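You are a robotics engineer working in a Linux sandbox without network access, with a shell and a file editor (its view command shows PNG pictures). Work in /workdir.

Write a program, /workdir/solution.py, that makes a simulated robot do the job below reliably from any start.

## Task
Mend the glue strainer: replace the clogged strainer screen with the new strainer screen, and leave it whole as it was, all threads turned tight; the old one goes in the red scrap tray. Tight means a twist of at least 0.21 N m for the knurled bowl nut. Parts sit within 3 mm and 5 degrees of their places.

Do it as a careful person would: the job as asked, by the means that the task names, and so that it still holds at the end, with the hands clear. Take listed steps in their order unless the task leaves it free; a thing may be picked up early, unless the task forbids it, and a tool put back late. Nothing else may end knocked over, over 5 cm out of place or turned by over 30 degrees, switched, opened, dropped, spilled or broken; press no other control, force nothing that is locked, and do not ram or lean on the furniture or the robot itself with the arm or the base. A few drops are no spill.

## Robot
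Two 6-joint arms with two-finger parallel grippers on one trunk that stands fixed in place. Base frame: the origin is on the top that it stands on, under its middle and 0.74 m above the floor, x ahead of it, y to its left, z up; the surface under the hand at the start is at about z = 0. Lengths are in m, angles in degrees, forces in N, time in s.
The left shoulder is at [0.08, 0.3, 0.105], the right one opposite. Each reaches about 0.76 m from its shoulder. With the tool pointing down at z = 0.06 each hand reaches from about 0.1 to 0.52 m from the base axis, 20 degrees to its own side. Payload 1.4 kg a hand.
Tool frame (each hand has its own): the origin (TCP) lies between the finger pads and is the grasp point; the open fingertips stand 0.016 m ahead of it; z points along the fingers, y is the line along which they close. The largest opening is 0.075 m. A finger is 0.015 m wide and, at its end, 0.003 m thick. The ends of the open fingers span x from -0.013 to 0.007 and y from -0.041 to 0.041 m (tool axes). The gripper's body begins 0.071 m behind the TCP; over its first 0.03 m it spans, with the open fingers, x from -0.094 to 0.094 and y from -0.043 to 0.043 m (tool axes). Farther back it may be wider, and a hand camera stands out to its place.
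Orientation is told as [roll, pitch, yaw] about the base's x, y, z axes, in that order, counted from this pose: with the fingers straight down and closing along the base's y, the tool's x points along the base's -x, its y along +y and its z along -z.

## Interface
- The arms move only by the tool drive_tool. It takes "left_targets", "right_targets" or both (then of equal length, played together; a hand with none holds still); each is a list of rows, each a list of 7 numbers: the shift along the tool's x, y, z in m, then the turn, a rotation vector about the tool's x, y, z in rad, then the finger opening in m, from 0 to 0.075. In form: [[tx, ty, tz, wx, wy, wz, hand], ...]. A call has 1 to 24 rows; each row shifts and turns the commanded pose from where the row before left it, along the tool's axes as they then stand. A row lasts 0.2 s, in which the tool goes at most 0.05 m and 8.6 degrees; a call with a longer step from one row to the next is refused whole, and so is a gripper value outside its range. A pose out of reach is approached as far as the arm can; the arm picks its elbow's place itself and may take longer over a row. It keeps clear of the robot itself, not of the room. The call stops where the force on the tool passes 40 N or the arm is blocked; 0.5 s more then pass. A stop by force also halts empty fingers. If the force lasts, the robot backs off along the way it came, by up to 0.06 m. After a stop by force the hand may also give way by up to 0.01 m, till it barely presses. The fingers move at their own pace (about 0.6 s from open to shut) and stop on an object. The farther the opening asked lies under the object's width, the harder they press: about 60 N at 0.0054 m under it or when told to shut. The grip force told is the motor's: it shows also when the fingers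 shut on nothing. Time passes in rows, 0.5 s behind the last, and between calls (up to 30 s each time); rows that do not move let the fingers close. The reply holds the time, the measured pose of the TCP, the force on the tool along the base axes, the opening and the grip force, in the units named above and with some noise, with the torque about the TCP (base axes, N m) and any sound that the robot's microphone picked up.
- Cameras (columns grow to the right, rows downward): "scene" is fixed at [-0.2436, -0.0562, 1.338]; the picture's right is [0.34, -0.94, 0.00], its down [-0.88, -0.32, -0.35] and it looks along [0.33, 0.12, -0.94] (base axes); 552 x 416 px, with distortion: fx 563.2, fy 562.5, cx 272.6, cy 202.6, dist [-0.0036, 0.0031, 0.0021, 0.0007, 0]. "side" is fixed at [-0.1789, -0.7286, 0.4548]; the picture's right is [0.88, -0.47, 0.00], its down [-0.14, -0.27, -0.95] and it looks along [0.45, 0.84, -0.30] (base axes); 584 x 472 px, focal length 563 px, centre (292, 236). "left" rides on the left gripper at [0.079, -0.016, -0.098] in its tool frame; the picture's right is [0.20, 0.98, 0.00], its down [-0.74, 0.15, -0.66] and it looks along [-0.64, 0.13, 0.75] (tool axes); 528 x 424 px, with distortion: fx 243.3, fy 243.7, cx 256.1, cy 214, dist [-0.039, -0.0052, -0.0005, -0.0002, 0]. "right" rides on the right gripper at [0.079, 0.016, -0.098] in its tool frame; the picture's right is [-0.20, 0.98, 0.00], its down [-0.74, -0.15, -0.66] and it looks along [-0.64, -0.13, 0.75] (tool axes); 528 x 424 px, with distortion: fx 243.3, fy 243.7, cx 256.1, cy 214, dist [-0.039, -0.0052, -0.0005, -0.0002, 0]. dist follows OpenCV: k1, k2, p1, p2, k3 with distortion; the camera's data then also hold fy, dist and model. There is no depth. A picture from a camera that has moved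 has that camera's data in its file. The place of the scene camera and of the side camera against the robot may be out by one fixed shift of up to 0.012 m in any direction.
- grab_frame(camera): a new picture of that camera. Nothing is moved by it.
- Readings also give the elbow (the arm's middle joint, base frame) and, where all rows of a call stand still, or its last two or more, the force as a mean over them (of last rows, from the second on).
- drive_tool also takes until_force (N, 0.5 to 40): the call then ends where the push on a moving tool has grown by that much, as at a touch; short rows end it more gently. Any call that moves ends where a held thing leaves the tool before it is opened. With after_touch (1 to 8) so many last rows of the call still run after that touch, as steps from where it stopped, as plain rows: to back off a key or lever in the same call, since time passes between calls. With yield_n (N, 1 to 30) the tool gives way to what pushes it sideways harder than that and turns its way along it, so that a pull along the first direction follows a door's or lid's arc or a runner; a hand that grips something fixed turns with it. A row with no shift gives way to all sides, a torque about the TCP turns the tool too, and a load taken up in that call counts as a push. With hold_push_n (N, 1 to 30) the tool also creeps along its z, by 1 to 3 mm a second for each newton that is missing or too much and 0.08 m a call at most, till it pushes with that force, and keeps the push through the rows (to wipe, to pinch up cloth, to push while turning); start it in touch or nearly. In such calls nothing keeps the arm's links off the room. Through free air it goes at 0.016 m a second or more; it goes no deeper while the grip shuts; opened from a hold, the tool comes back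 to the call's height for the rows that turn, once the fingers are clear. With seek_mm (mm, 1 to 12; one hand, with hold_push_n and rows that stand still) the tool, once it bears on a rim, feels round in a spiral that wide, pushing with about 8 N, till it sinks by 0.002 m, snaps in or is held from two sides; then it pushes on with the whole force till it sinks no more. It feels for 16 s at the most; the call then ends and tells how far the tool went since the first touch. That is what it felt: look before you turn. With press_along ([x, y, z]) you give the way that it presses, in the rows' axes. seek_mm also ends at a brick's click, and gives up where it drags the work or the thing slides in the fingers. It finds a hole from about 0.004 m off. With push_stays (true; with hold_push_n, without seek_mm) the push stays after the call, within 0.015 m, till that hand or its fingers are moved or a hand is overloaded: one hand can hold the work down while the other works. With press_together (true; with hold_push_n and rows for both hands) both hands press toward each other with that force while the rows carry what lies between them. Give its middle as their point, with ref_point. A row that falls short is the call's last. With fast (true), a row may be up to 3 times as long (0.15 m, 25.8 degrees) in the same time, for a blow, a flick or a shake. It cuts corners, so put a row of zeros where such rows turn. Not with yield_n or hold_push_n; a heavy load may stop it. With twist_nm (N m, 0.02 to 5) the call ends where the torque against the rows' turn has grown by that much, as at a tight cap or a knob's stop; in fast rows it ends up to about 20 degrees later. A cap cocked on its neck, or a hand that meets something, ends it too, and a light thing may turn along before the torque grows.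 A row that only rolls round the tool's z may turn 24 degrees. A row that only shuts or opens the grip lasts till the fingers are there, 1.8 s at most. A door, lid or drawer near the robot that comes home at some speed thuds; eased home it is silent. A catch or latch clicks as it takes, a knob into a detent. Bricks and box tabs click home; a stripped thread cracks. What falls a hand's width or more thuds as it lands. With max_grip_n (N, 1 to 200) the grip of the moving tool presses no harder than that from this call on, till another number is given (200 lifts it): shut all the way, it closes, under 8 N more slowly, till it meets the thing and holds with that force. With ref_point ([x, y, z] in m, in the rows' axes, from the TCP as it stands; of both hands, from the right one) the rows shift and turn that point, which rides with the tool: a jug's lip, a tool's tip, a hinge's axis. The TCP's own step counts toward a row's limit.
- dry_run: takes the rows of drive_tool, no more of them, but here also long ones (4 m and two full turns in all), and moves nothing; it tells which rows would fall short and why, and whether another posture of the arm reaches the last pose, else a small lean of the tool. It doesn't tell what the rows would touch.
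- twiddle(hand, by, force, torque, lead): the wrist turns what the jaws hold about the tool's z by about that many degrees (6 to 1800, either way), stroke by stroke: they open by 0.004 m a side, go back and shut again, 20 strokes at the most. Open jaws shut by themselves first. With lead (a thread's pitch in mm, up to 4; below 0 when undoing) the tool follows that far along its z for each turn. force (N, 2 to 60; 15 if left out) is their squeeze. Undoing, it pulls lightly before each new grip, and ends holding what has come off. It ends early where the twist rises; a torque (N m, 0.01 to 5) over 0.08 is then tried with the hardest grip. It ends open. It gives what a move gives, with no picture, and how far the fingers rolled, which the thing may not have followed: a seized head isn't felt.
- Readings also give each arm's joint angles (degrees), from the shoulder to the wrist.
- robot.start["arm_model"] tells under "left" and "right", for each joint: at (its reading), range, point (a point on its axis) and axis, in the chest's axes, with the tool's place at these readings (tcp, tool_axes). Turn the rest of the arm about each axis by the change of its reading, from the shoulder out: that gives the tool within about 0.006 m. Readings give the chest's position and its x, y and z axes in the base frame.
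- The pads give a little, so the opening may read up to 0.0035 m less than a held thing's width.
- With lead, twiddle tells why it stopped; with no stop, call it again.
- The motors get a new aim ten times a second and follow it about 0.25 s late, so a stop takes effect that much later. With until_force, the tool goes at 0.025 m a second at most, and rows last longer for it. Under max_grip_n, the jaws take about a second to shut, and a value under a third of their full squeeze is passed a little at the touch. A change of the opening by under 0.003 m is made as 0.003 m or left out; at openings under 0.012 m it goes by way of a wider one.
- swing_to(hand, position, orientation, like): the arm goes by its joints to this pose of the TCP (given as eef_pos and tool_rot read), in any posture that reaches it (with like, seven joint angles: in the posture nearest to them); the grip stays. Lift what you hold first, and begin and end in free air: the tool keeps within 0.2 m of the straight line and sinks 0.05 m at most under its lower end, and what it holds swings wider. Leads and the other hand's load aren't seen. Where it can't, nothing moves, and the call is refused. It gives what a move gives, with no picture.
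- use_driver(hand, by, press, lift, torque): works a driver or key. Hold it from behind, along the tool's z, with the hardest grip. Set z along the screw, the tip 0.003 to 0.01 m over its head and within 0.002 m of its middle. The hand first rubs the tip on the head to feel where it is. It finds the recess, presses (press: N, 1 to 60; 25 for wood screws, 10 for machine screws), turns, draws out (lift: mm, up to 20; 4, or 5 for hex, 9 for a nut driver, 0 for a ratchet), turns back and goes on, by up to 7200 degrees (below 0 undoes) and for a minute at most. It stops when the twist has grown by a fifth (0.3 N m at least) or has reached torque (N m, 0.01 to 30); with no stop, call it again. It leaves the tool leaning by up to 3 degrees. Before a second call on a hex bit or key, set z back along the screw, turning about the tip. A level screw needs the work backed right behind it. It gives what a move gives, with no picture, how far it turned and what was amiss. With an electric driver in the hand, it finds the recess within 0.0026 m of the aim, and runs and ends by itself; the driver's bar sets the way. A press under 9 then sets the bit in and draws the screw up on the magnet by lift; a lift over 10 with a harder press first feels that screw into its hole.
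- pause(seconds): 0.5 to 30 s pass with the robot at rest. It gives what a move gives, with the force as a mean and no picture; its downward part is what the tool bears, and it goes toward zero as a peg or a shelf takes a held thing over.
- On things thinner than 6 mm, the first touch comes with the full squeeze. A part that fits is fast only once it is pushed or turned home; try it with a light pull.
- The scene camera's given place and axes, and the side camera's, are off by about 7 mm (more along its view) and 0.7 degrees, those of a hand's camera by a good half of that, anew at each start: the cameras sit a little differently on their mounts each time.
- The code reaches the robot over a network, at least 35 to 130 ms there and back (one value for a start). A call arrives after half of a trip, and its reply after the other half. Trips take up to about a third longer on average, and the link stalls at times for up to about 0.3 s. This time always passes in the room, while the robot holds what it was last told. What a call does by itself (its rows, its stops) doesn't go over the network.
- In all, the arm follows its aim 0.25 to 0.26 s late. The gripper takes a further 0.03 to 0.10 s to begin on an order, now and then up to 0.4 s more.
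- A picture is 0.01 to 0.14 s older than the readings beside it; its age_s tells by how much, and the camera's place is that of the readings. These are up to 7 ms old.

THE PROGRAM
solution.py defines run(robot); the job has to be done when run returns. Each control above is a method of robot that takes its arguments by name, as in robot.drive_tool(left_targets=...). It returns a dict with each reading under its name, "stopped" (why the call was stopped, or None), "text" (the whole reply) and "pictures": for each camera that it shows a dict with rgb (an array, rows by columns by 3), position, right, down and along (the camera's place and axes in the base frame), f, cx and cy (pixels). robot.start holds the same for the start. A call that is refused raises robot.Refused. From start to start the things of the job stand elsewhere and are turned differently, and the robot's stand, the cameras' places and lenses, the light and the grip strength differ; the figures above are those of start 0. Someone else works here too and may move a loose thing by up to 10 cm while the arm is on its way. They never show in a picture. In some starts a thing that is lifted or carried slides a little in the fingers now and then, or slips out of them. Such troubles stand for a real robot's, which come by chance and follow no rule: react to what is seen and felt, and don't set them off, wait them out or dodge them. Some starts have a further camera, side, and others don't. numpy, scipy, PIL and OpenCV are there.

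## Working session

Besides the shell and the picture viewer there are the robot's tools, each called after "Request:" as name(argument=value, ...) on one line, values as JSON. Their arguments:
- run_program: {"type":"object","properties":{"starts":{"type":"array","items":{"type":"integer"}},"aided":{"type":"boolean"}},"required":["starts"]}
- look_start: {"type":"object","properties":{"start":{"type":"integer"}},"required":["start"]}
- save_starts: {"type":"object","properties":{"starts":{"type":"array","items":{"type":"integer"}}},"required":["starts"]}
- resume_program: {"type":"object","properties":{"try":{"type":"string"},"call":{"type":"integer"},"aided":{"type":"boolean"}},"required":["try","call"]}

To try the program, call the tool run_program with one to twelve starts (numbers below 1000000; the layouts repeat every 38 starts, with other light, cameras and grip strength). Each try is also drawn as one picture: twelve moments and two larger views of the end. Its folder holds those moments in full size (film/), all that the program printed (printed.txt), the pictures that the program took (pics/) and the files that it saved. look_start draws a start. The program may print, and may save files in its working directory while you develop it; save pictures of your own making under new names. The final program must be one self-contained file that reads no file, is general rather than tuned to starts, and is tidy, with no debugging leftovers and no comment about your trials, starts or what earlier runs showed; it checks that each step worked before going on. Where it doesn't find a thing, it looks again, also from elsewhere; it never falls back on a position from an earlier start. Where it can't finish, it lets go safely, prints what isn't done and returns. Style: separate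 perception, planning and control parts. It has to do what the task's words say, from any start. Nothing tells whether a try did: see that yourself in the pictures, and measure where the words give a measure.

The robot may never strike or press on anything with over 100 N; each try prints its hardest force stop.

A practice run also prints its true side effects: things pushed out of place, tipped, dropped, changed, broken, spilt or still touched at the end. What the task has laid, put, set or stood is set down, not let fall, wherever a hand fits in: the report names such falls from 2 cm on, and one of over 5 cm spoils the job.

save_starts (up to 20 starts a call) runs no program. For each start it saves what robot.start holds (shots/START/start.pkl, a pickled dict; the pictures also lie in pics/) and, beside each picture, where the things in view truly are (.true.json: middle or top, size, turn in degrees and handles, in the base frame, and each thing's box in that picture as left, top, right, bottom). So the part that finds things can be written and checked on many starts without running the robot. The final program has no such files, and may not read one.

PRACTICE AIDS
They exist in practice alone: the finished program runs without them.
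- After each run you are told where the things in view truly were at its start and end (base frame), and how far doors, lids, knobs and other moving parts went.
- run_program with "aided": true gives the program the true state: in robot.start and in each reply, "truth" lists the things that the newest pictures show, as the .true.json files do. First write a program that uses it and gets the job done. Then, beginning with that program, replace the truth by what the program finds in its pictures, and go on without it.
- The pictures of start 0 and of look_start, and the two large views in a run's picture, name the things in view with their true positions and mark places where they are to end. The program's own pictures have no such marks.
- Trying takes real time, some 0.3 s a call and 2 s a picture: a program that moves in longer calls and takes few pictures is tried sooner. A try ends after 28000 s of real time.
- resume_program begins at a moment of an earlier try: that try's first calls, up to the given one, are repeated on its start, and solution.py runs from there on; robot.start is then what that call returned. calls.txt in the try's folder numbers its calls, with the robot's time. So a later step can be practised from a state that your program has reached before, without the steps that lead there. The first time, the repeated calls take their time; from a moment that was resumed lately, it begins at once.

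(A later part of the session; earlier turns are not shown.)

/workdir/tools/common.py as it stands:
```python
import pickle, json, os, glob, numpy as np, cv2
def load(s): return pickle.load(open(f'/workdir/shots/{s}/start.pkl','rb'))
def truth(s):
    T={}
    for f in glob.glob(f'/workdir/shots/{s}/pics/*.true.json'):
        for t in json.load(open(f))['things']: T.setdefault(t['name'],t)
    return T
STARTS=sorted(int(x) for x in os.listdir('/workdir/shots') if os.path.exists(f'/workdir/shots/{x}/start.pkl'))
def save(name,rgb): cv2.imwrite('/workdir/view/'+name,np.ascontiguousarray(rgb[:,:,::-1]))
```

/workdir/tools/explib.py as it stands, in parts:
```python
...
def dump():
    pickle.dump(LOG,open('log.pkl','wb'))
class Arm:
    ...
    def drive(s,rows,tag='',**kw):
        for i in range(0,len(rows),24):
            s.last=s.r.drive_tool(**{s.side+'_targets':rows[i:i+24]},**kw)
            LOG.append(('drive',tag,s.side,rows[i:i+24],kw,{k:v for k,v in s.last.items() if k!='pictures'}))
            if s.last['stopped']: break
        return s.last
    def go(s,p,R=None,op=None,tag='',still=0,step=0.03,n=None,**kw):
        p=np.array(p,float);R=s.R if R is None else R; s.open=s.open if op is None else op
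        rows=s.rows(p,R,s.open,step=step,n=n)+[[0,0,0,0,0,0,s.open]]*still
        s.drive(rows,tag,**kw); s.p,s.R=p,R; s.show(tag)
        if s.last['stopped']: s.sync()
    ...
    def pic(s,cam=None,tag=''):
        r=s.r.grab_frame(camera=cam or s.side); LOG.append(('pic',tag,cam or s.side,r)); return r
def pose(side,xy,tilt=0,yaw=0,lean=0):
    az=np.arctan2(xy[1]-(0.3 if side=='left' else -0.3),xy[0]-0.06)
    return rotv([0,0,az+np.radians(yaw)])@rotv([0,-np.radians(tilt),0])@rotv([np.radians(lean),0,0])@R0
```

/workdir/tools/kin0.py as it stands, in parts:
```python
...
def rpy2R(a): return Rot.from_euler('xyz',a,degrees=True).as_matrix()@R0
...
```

```bash
cd /workdir; ls runs/003_start1 runs/003_start1/pics; head -c 5000 runs/003_start1/printed.txt; head -5 runs/003_start1/calls.txt | cut -c1-300
cat >> tools/common.py <<'E'
def mont(ims,cols,w=None,h=None):
    if w: ims=[cv2.resize(i,(w,h),interpolation=cv2.INTER_AREA if w<i.shape[1] else cv2.INTER_CUBIC) for i in ims]
    ims=list(ims)
    while len(ims)%cols: ims.append(np.zeros_like(ims[0]))
    return np.vstack([np.hstack(ims[i:i+cols]) for i in range(0,len(ims),cols)])
def lab(im,s,sc=0.6):
    im=np.ascontiguousarray(im).copy(); cv2.putText(im,str(s),(5,18),0,sc,(255,255,0),2); return im
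def runlog(r): return pickle.load(open(glob.glob(f'/workdir/runs/{r}*/**/log.pkl',recursive=True)[0],'rb'))
def pics(L): return [(e[1],e[2],e[3]['pictures'][e[2]],e[3]) for e in L if e[0]=='pic']
E
python3 - <<'E'
import sys; sys.path.insert(0,'tools')
from common import *
P=pics(runlog('003'))
save('c.png',mont([lab(p['rgb'],t) for t,c,p,r in P],4,528,424))
E
```

```text
runs/003_start1:
calls.txt
film
film.png
log.pkl
pics
printed.txt
solution.py

runs/003_start1/pics:
000_left.json
000_left.png
000_right.json
000_right.png
000_scene.json
000_scene.png
000_side.json
000_side.png
006_left.json
006_left.png
010_left.json
010_left.png
013_left.json
013_left.png
014_side.json
014_side.png
016_left.json
016_left.png
017_side.json
017_side.png
044_left.json
044_left.png
047_left.json
047_left.png
050_left.json
050_left.png
051_side.json
051_side.png
055_left.json
055_left.png
zero t 1.2 p [305.6 296.3 134.4] err [0. 0. 0.] rerr [-0.  -0.1  0. ] F [0.5, 0.2, -1.2] M [0.0, -0.04, -0.01] op 0.0749 0.0 None
t: 1.2
left_eef_pos: [0.3056, 0.2963, 0.1344]
left_tool_rot: [-0.4, 0.9, -0.1]
left_force: [0.5, 0.2, -1.2]
left_mean force: [0.03, 0.13, 0.05]
left_torque: [0.0, -0.04, -0.01]
left_opening: 0.0749
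left_gripper_force: 0.0
left_joint angles: [0.5, 4.7, 0.0, 97.8, 78.5, 89.6, 0.4]
left_elbow: [0.101, 0.3001, 0.368]
right_eef_pos: [0.3988, -0.2967, 0.1174]
right_tool_rot: [0.2, 1.6, 0.0]
right_force: [-0.6, 0.1, 0.7]
right_mean force: [-0.07, 0.11, 0.0]
right_torque: [-0.03, 0.0, -0.03]
right_opening: 0.0749
right_gripper_force: 0.0
right_joint angles: [0.4, 26.5, 0.0, 73.8, 81.3, 89.7, 0.4]
right_elbow: [0.198, -0.299, 0.3411]
left joints allow a turn about the tool's z of: [120.0, -120.0]
chest position: [-0.0001, -0.0002, 0.105]
chest axes: [[1.0, 0.0, 0.0], [0.0, 1.0, 0.0], [0.0, 0.0, 1.0]]
dict_keys(['stopped', 'text', 't', 'left_eef_pos', 'left_tool_rot', 'left_force', 'left_mean force', 'left_torque', 'left_opening', 'left_gripper_force', 'left_joint angles', 'left_elbow', 'right_eef_pos', 'right_tool_rot', 'right_force', 'right_mean force', 'right_torque', 'right_opening', 'right_gripper_force', 'right_joint angles', 'right_elbow', "left joints allow a turn about the tool's z of", 'chest position', 'chest axes', 'truth', 'pictures']) dict_keys([]) 0.5264794826507568
zero t 2.4 p [305.6 296.3 134.4] err [0. 0. 0.] rerr [-0.  -0.1  0. ] F [-0.1, 0.6, 0.8] M [-0.01, 0.0, -0.01] op 0.0749 0.0 None
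up t 3.8 p [298.1 290.8 208.3] err [-1.9  0.8 -1.7] rerr [-0.2  0.6  0.1] F [-0.3, 0.6, -1.6] M [-0.02, -0.01, 0.02] op 0.0749 0.1 None
over t 6.3 p [169.  149.8 220.4] err [-1.  -0.2  0.4] rerr [-0.3  0.1 -0.2] F [0.5, 0.0, -0.4] M [-0.03, 0.01, -0.02] op 0.0749 0.0 None
taken dict_keys(['stopped', 'text', 'taken', 'truth', 'pictures']) 0.6749007701873779
zero t 7.6 p [169.  149.8 220.4] err [-1.  -0.2  0.4] rerr [-0.3  0.1 -0.2] F [0.9, 0.2, -0.8] M [-0.03, 0.01, -0.04] op 0.0749 0.1 None
zero t 8.8 p [169.  149.8 220.4] err [-1.  -0.2  0.4] rerr [-0.3  0.1 -0.2] F [-0.2, 0.5, 0.1] M [0.0, 0.03, -0.03] op 0.0749 0.0 None
over t 10.2 p [170.5 149.  191.4] err [ 0.5 -1.   1.4] rerr [-0.4 -0.6  0.1] F [-0.6, 0.1, 0.5] M [0.0, -0.02, 0.0] op 0.0749 0.1 None
over t 11.7 p [171.3 148.3 172.6] err [ 1.3 -1.7  0.6] rerr [-0.3 -0.6 -0.2] F [-0.6, 0.2, -0.4] M [0.03, -0.01, -0.01] op 0.0749 0.0 None
at t 13.0 p [170.1 149.6 142.2] err [ 0.1 -0.4  0.2] rerr [ 0.5 -0.  -0.1] F [0.4, -1.9, 0.6] M [0.05, -0.03, 0.01] op 0.0749 0.0 None
step[0.001, 0, 0] t 14.2 p [170.3 149.5 142.2] err [-0.7 -0.5  0.2] rerr [ 0.5 -0.  -0.1] F [-0.1, -0.2, -0.6] M [0.03, 0.01, 0.04] op 0.0749 0.1 None
step[0.001, 0, 0] t 15.2 p [172.1 150.2 142.1] err [0.1 0.2 0.1] rerr [ 0.4 -0.1 -0.1] F [0.1, 0.5, 0.4] M [0.06, -0.01, -0.02] op 0.0749 0.1 None
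step[0.001, 0, 0] t 16.2 p [172.8 150.8 142.3] err [-0.2  0.8  0.3] rerr [ 0.4 -0.1 -0.1] F [-0.8, -0.2, 0.4] M [0.01, -0.02, 0.02] op 0.0749 0.1 None
step[0.001, 0, 0] t 17.2 p [173.2 151.1 142.3] err [-0.8  1.1  0.3] rerr [ 0.4 -0.1 -0.1] F [-1.3, 0.5, -0.6] M [0.03, 0.02, 0.0] op 0.0749 0.1 None
step[-0.001, 0, 0] t 18.2 p [173.1 151.  142.3] err [0.1 1.  0.3] rerr [ 0.4 -0.1 -0.1] F [-1.1, 1.3, -1.1] M [0.04, 0.01, -0.03] op 0.0749 0.0 None
step[-0.001, 0, 0] t 19.2 p [172.6 150.6 142.4] err [0.6 0.6 0.4] rerr [ 0.4 -0.1 -0.2] F [0.8, 0.4, -0.5] M [0.04, -0.01, -0.01] op 0.0749 0.0 None
step[-0.001, 0, 0] t 20.2 p [172.1 150.5 142.3] err [1.1 0.5 0.3] rerr [ 0.3 -0.1 -0.2] F [0.2, -0.1, 0.5] M [0.02, 0.0, 0.04] op 0.0749 0.0 None
step[-0.001, 0, 0] t 21.2 p [171.1 151.2 141.4] err [ 1.1  1.2 -0.6] rerr [ 0.4 -0.1 -0.2] F [0.5, -0.5, -0.2] M [0.03, 0.0, 0.0] op 0.0749 0.1 None
step[0, 0.001, 0] t 22.2 p [171.  151.2 142.2] err [1.  0.2 0.2] rerr [ 0.3 -0.2 -0.2] F [0.8, 0.0, 0.4] M [0.06, -0.04, 0.0] op 0.0749 0.1 None
step[0, 0.001, 0] t 23.1 p [171.5 151.7 142.1] err [ 1.5 -0.3  0.1] rerr [ 0.3 -0.2 -0.1] F [0.7, -1.0, -0.3] M [0.0, 0.0, 0.01] op 0.0749 0.2 None
step[0, 0.001, 0] t 24.1 p [171.2 152.7 142. ] err [ 1.2 -0.3  0. ] rerr [ 0.2 -0.2 -0.1] F [0.1, -2.0, 0.9] M [0.01, -0.05, 0.01] op 0.0749 0.0 None
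step[0, 0.001, 0] t 25.1 p [170.7 153.4 142.1] err [ 0.7 -0.6  0.1] rerr [ 0.2 -0.2 -0.1] F [1.0, -1.2, -0.7] M [0.05, -0.06, 0.0] op 0.0749 0.0 None
step[0, -0.002, 0] t 26.1 p [170.2 152.9 142.2] err [0.2 0.9 0.2] rerr [ 0.2 -0.2 -0.2] F [0.7, 1.0, 0.2] M [0.03, -0.01, 0.0] op 0.0749 0.1 None
step[0, -0.002, 0] t 27.1 p [170.3 152.2 141.8] err [ 0.3  2.2 -0.2] rerr [ 0.3 -0.1 -0.2] F [0.8, 0.5, -1.0] M [0.01, 0.01, -0.02] op 0.0749 0.1 None
step[0, 0, 0.001] t 28.1 p [170.8 151.  142.5] err [ 0.8  1.  -0.5] rerr [ 0.2 -0.2 -0.2] F [0.0, 1.0, 0.5] M [0.01, -0.02, -0.01] op 0.0749 0.2 None
step[0, 0, 0.001] t 29.1 p [171.  150.9 142.9] err [ 1.   0.9 -1.1] rerr [ 0.2 -0.2 -0.2] F [0.0, 1.5, -0.8] M [0.0, -0.02, -0.02] op 0.0749 0.0 None
step[0, 0, 0.001] t 30.0 p 1 1.2 s drive_tool
2 2.4 s drive_tool
3 3.8 s drive_tool
4 6.3 s drive_tool
5 6.4 s grab_frame
```

View /workdir/view/c.png

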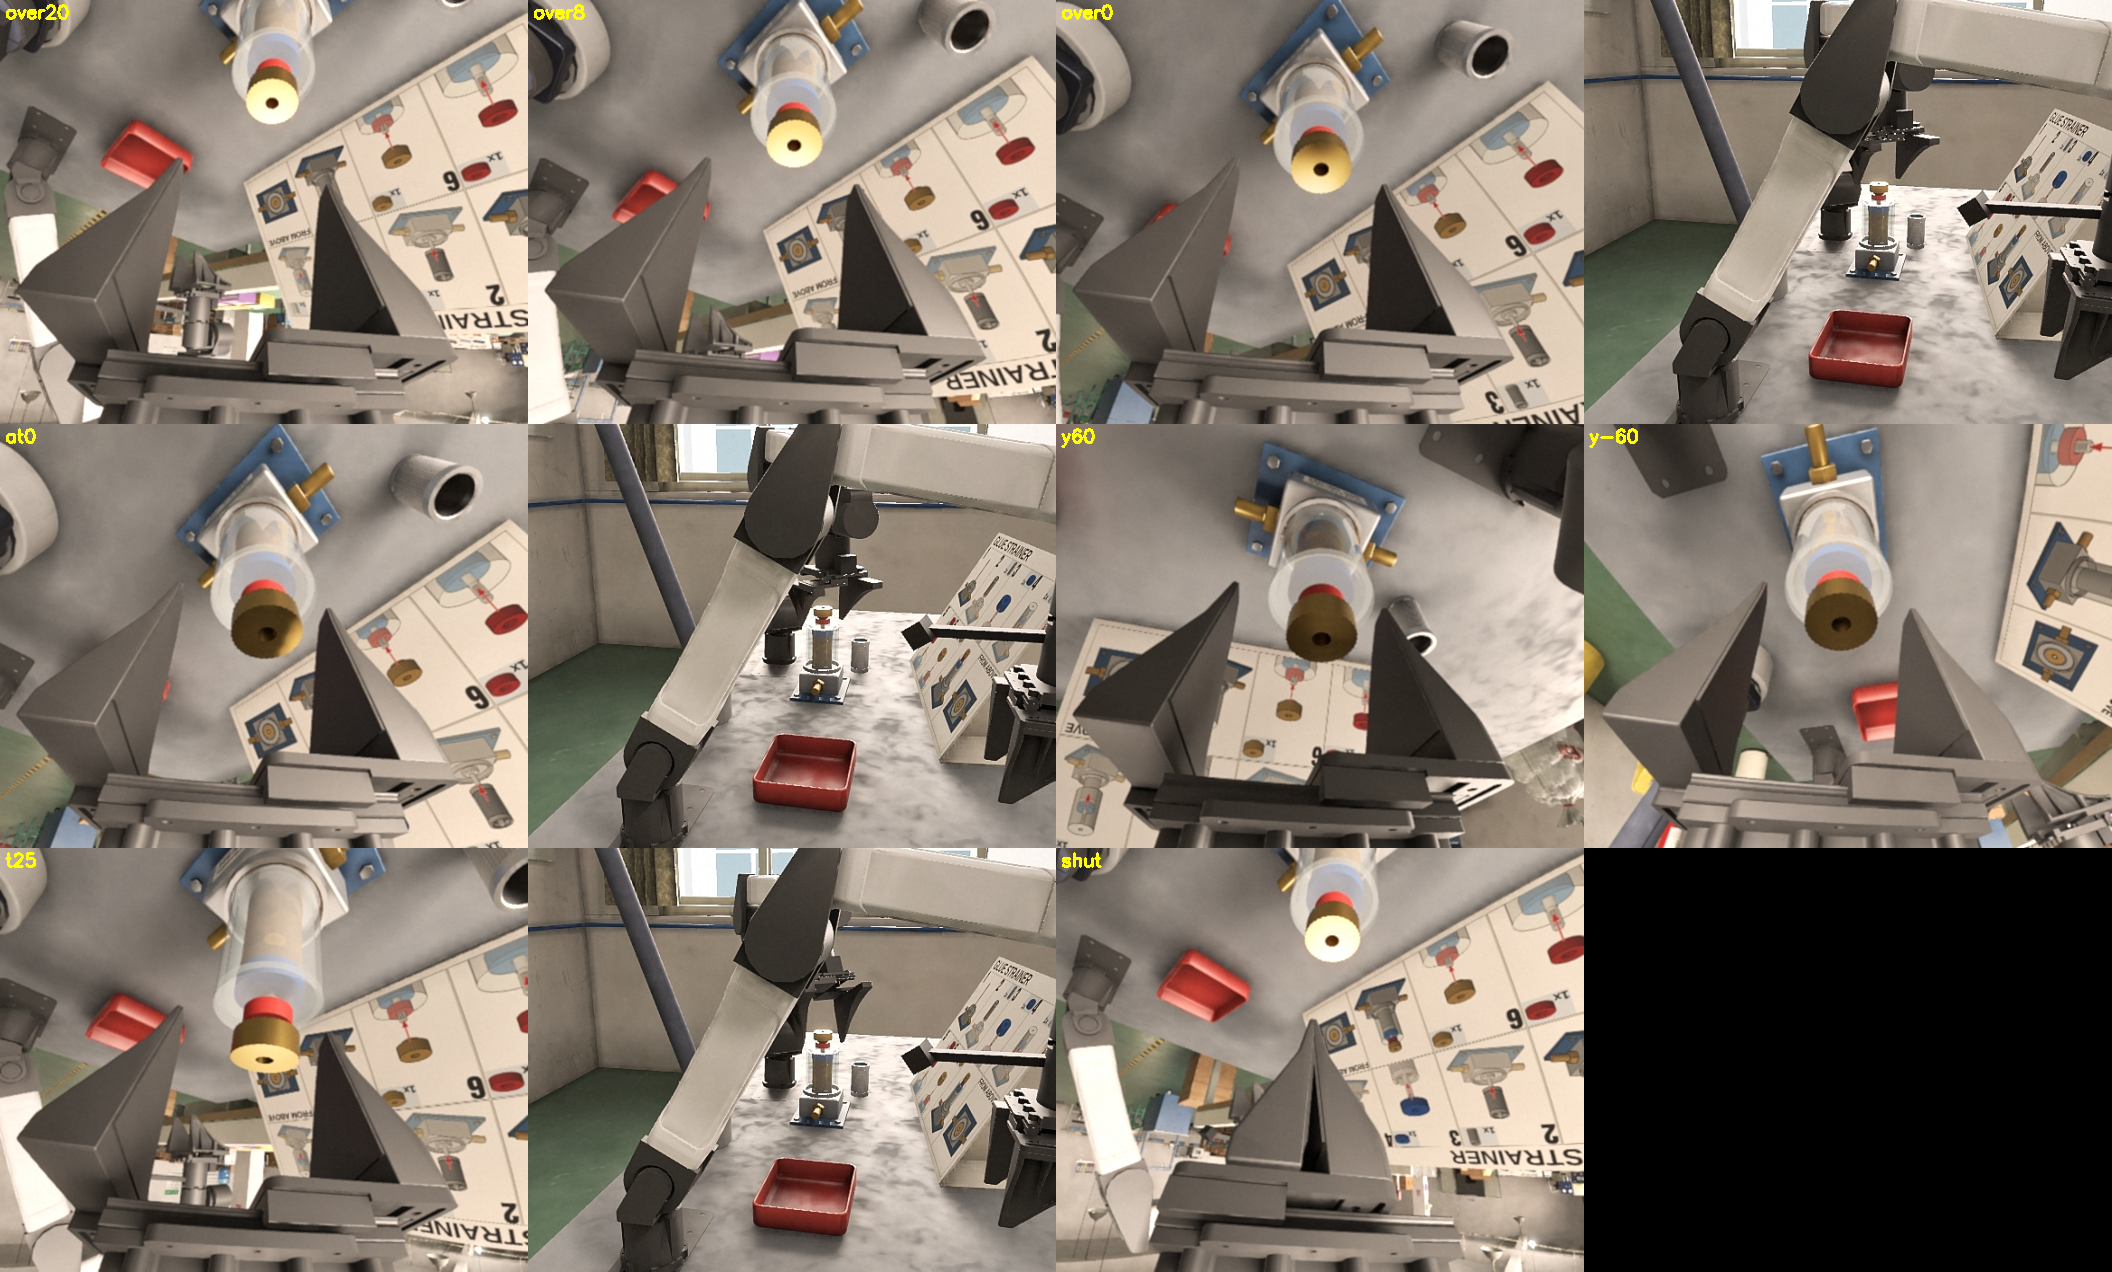

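```bash
cd /workdir; python3 - <<'E'
import sys; sys.path.insert(0,'tools')
from common import *
P=pics(runlog('003'))
def crop(p,x0,y0,w,h,k):
    im=cv2.resize(p['rgb'][y0:y0+h,x0:x0+w],None,fx=k,fy=k,interpolation=cv2.INTER_CUBIC)
    return im
save('c.png',np.hstack([crop(P[4][2],160,0,200,240,4),crop(P[6][2],170,0,200,240,4)]))
print(P[4][3]['taken'],P[4][3]['truth'])
print({k:v for k,v in P[4][2].items() if k!='rgb'})
E
```

```text
 [{'name': 'new strainer screen', 'centre': [0.226, 0.272, 0.031], 'size': [0.034, 0.034, 0.062], 'yaw': -30.0, 'tilt': 0, 'foot_top_z': [0.0, 0.062]}, {'name': 'blue screen retainer', 'centre': [0.17, 0.15, 0.11], 'size': [0.036, 0.036, 0.011], 'yaw': -90.0, 'tilt': 0, 'foot_top_z': [0.104, 0.115]}, {'name': 'clear strainer bowl', 'centre': [0.17, 0.15, 0.083], 'size': [0.054, 0.054, 0.082], 'yaw': -90.0, 'tilt': 0, 'foot_top_z': [0.042, 0.124]}, {'name': 'red sealing collar', 'centre': [0.17, 0.15, 0.128], 'size': [0.024, 0.024, 0.009], 'yaw': -90.0, 'tilt': 0, 'foot_top_z': [0.124, 0.133]}, {'name': 'knurled bowl nut', 'centre': [0.17, 0.15, 0.142], 'size': [0.031, 0.031, 0.018], 'yaw': -90.0, 'tilt': 0, 'foot_top_z': [0.133, 0.151]}, {'name': 'clogged strainer screen', 'centre': [0.17, 0.15, 0.073], 'size': [0.034, 0.034, 0.062], 'yaw': -90.0, 'tilt': 0, 'foot_top_z': [0.042, 0.104]}, {'name': 'red scrap tray inside', 'top': [0.2, -0.16, 0.004], 'size': [0.116, 0.096], 'yaw': -90.0}, {'name': 'red scrap tray', 'centre': [0.2, -0.16, 0.015], 'size': [0.13, 0.11, 0.03], 'yaw': -90.0, 'tilt': 0, 'foot_top_z': [0.0, 0.03]}, {'name': 'leaflet', 'centre': [0.437, 0.137, 0.133], 'size': [0.42, 0.193, 0.265], 'yaw': -84.0, 'tilt': 0, 'foot_top_z': [0.0, 0.265]}]
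{'position': array([0.1103, 0.2028, 0.2411]), 'right': array([0.671 , 0.7415, 0.005 ]), 'down': array([ 0.56  , -0.5112,  0.652 ]), 'along': array([ 0.486 , -0.4346, -0.7583]), 'f': 243.3, 'cx': 256.1, 'cy': 214.0, 'fy': 243.7, 'dist': array([-0.039 , -0.0052, -0.0005, -0.0002,  0.    ]), 'model': 'radial', 'age_s': 0.045}
```

View /workdir/view/c.png

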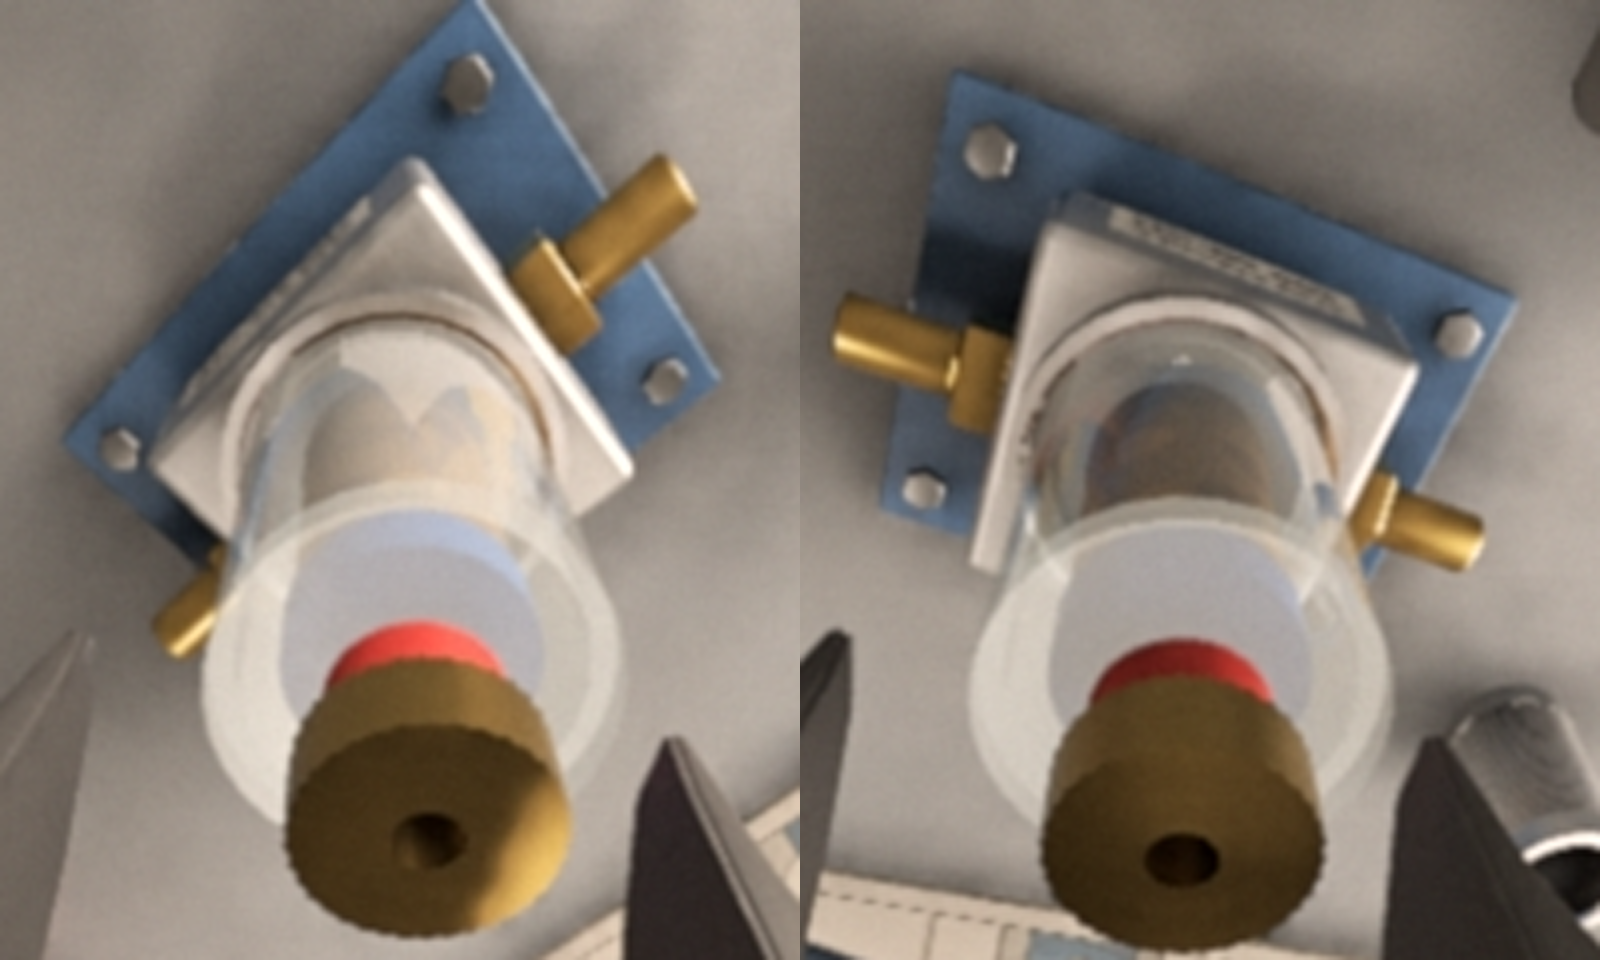

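```bash
cd /workdir; cat > tools/cam0.py <<'E'
import numpy as np
from scipy.spatial.transform import Rotation as Rot
def camRt(p):
    R=np.array([p['right'],p['down'],p['along']]).T; u,_,v=np.linalg.svd(R); return u@v,np.array(p['position'])
def project(p,X,R=None,t=None):
    if R is None: R,t=camRt(p)
    c=(np.atleast_2d(X)-t)@R; x=c[:,0]/c[:,2]; y=c[:,1]/c[:,2]
    k1,k2,p1,p2,k3=p.get('dist',np.zeros(5)); r2=x*x+y*y; g=1+k1*r2+k2*r2**2+k3*r2**3
    xd=x*g+2*p1*x*y+p2*(r2+2*x*x); yd=y*g+p1*(r2+2*y*y)+2*p2*x*y
    return np.c_[p['cx']+p['f']*xd,p['cy']+p.get('fy',p['f'])*yd]
E
python3 - <<'E'
import sys; sys.path.insert(0,'tools')
from common import *; from cam0 import *
from scipy.optimize import least_squares
np.set_printoptions(precision=2,suppress=True,linewidth=200)
P=pics(runlog('003'))
A=[('p',-1,1,470,-3),('p',1,1,720,378),('p',-1,-1,64,440),('b',-1,1,469,84),('b',1,1,664,383),('b',-1,-1,120,449),('k',-1,1,420,183),('k',1,1,636,468),('k',-1,-1,150,468),('n',0,0,430,841)]
B=[('p',-1,-1,157,70),('p',-1,1,718,300),('p',1,-1,78,510),('b',-1,-1,191,152),('b',-1,1,660,335),('b',1,-1,124,490),('k',-1,-1,245,225),('k',-1,1,620,368),('k',1,-1,172,568),('n',0,0,382,861)]
def res(x):
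    g=dict(p=(x[0],x[1],x[2]),b=(x[3],x[4],x[5]),k=(x[6],x[7],x[8]),n=(0,0,.151)); r=[]
    for i,(obs,p,x0) in enumerate(((A,P[4][2],160),(B,P[6][2],170))):
        R,t=camRt(p); d=x[9+6*i:15+6*i]; R=Rot.from_rotvec(d[3:]).as_matrix()@R; t=t+d[:3]
        for k,sx,sy,u,v in obs:
            r+=list(project(p,[.17+sx*g[k][0],.15+sy*g[k][1],g[k][2]],R,t)[0]-[(u+.5)/4-.5+x0,(v+.5)/4-.5])
        r+=list(d[:3]/0.02)
    r+=[(x[2]-.005)/.001,(x[8]-.042)/.001]
    return np.array(r)
s=least_squares(res,np.r_[.045,.055,.005,.035,.045,.009,.035,.035,.042,np.zeros(12)])
print(s.x[:9]*1e3,s.fun)
for i in range(2): d=s.x[9+6*i:15+6*i]; print(d[:3]*1e3,np.degrees(d[3:]))
E
```

```text
[44.01 58.66  5.19 34.5  49.35  9.47 32.13 34.56 41.68] [ 0.24 -0.93 -0.39  0.19  0.22  0.26 -0.73  0.2   0.22 -0.77  0.23  0.42  0.76  0.17 -0.43  1.14 -0.09 -0.29 -0.07 -0.19  0.12 -0.57 -0.5  -0.29  0.26  0.   -0.14  1.03 -0.07 -0.15 -0.36 -0.15  0.12
  0.09  0.48  0.47 -0.06  0.01  0.15 -1.12 -0.5   0.1   0.07  0.41  0.03 -0.55  0.19 -0.32]
[  2.39 -11.4   -9.91] [ 0.01 -2.05  0.48]
[  8.11   0.66 -11.09] [-0.36 -1.64  0.72]
```

```bash
cd /workdir; python3 - <<'E'
import sys; sys.path.insert(0,'tools')
from common import *
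P=pics(runlog('003'))
def crop(im,x0,y0,w,h,k):
    return cv2.resize(im[y0:y0+h,x0:x0+w],None,fx=k,fy=k,interpolation=cv2.INTER_CUBIC)
a=mont([lab(load(s)['pictures']['right']['rgb'][120:],s) for s in (1,2,3,4,5,6,7,9)],4,440,254)
b=mont([lab(load(s)['pictures']['left']['rgb'][120:],s) for s in (1,2,3,4,5,6,7,9)],4,440,254)
save('c.png',np.vstack([a,b]))
E
```

```text
(no output)
```

View /workdir/view/c.png

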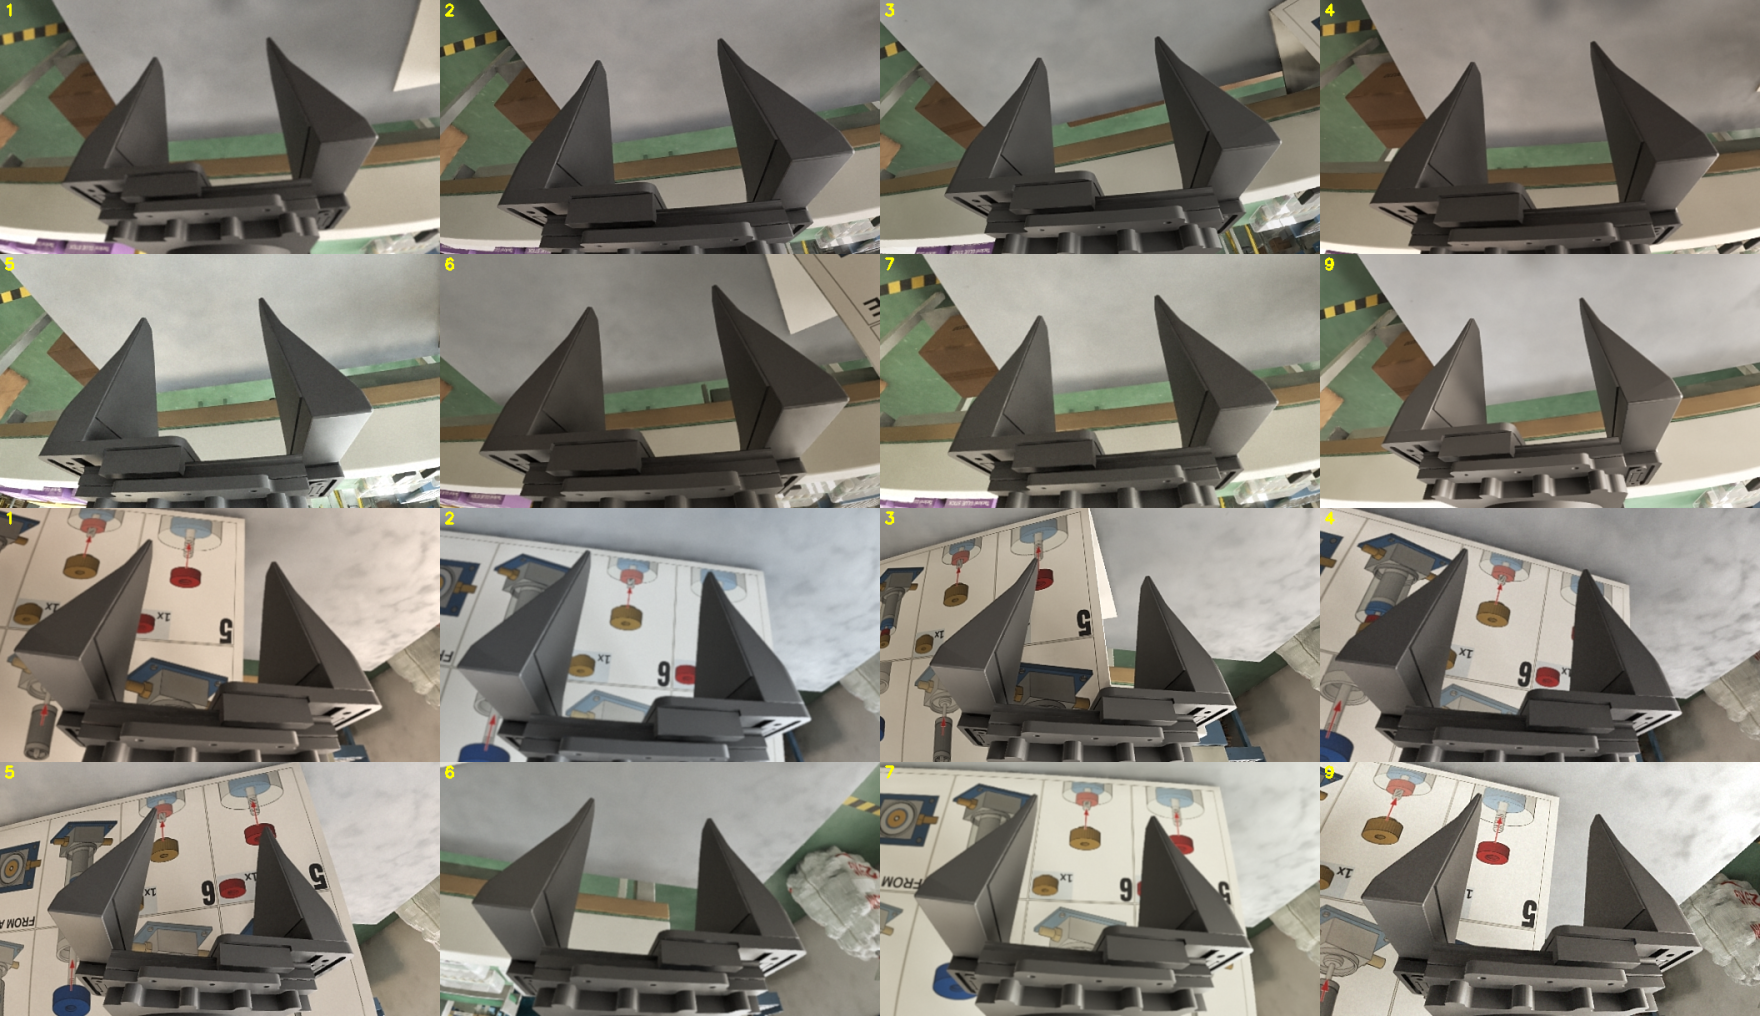

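```bash
cd /workdir; python3 - <<'E'
import sys; sys.path.insert(0,'tools')
from common import *; from cam0 import *; from kin0 import *
from scipy.optimize import least_squares
np.set_printoptions(precision=2,suppress=True,linewidth=200)
L=runlog('003');P=pics(L)
d=load(1); p=d['pictures']['left']; Rc,tc=camRt(p); Rt=rpy2R(d['left_tool_rot']); pt=np.array(d['left_eef_pos'])
Rm=Rt.T@Rc; tm=Rt.T@(tc-pt); print(tm*1e3,Rm.T*100)
print(project(p,[[0,-.0385,.016],[0,.0385,.016],[0,0,.016]],Rm,tm))
obs=np.array([[181,158],[327,184],[257.5,172]])
def res(x):
    return np.r_[(project(p,[[0,-.0385,.016],[0,.0385,.016],[0,0,.016]],Rot.from_rotvec(x[3:]).as_matrix()@Rm,tm+x[:3])-obs).ravel(),x[:3]/.004,x[3:]/.007]
s=least_squares(res,np.zeros(6)); print(s.x[:3]*1e3,np.degrees(s.x[3:]),s.fun)
Rm2=Rot.from_rotvec(s.x[3:]).as_matrix()@Rm; tm2=tm+s.x[:3]
for i,dd in ((4,[2.39,-11.4,-9.91,.01,-2.05,.48]),(6,[8.11,.66,-11.09,-.36,-1.64,.72])):
    R,t=camRt(P[i][2]); R2=Rot.from_rotvec(np.radians(dd[3:])).as_matrix()@R; t2=t+np.array(dd[:3])/1e3
    Rr=R@Rm.T; pr=t-Rr@tm; Rtrue=R2@Rm2.T; ptrue=t2-Rtrue@tm2
    print(pr*1e3,ptrue*1e3,np.degrees(Rot.from_matrix(Rtrue@Rr.T).as_rotvec()))
E
```

```text
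[ 79.   -16.32 -98.12] [[ 20.32  97.91   0.05]
 [-73.86  15.36 -65.64]
 [-64.28  13.3   75.44]]
[[187.83 177.79]
 [319.5  200.28]
 [256.07 189.38]]
[-13.76   2.33   4.72] [-0.06 -0.21  0.03] [ 0.79  0.3  -0.43  0.28 -0.42 -0.34 -3.44  0.58  1.18 -0.14 -0.52  0.08]
[170.   149.41 142.51] [165.84 148.41 138.98] [ 0.15 -1.88  0.51]
[171.76 148.51 141.73] [168.46 145.54 136.76] [-0.44 -1.44  0.75]
```

```bash
cd /workdir; cat > exp2.py <<'E'
def run(robot):
    np.set_printoptions(suppress=True)
    a=Arm(robot,'right'); xy=(0.25,-0.42)
    try:
        a.go([*xy,0.12],pose('right',xy,0,yaw=35),tag='over')
        a.go([*xy,0.05],pose('right',xy,-25,yaw=35),tag='low',still=2)
        for op in (0.075,0.05,0.025,0.0):
            a.go(a.p,op=op,tag='op',still=2); a.pic(tag='op%.4f'%a.last['right_opening'])
        a.go([*xy,0.045],pose('right',xy,0,yaw=35),tag='vert',still=2)
        a.go([*xy,-0.01],tag='touch',until_force=4); print(a.last['text'][:700])
        a.pic(tag='touch')
        a.go(a.p,tag='zero',still=2)
        a.go(a.p+[0,0,0.02],tag='up',still=2)
    finally: dump()
E
cat tools/kin0.py tools/explib.py exp2.py > solution.py
```

```text
(no output)
```

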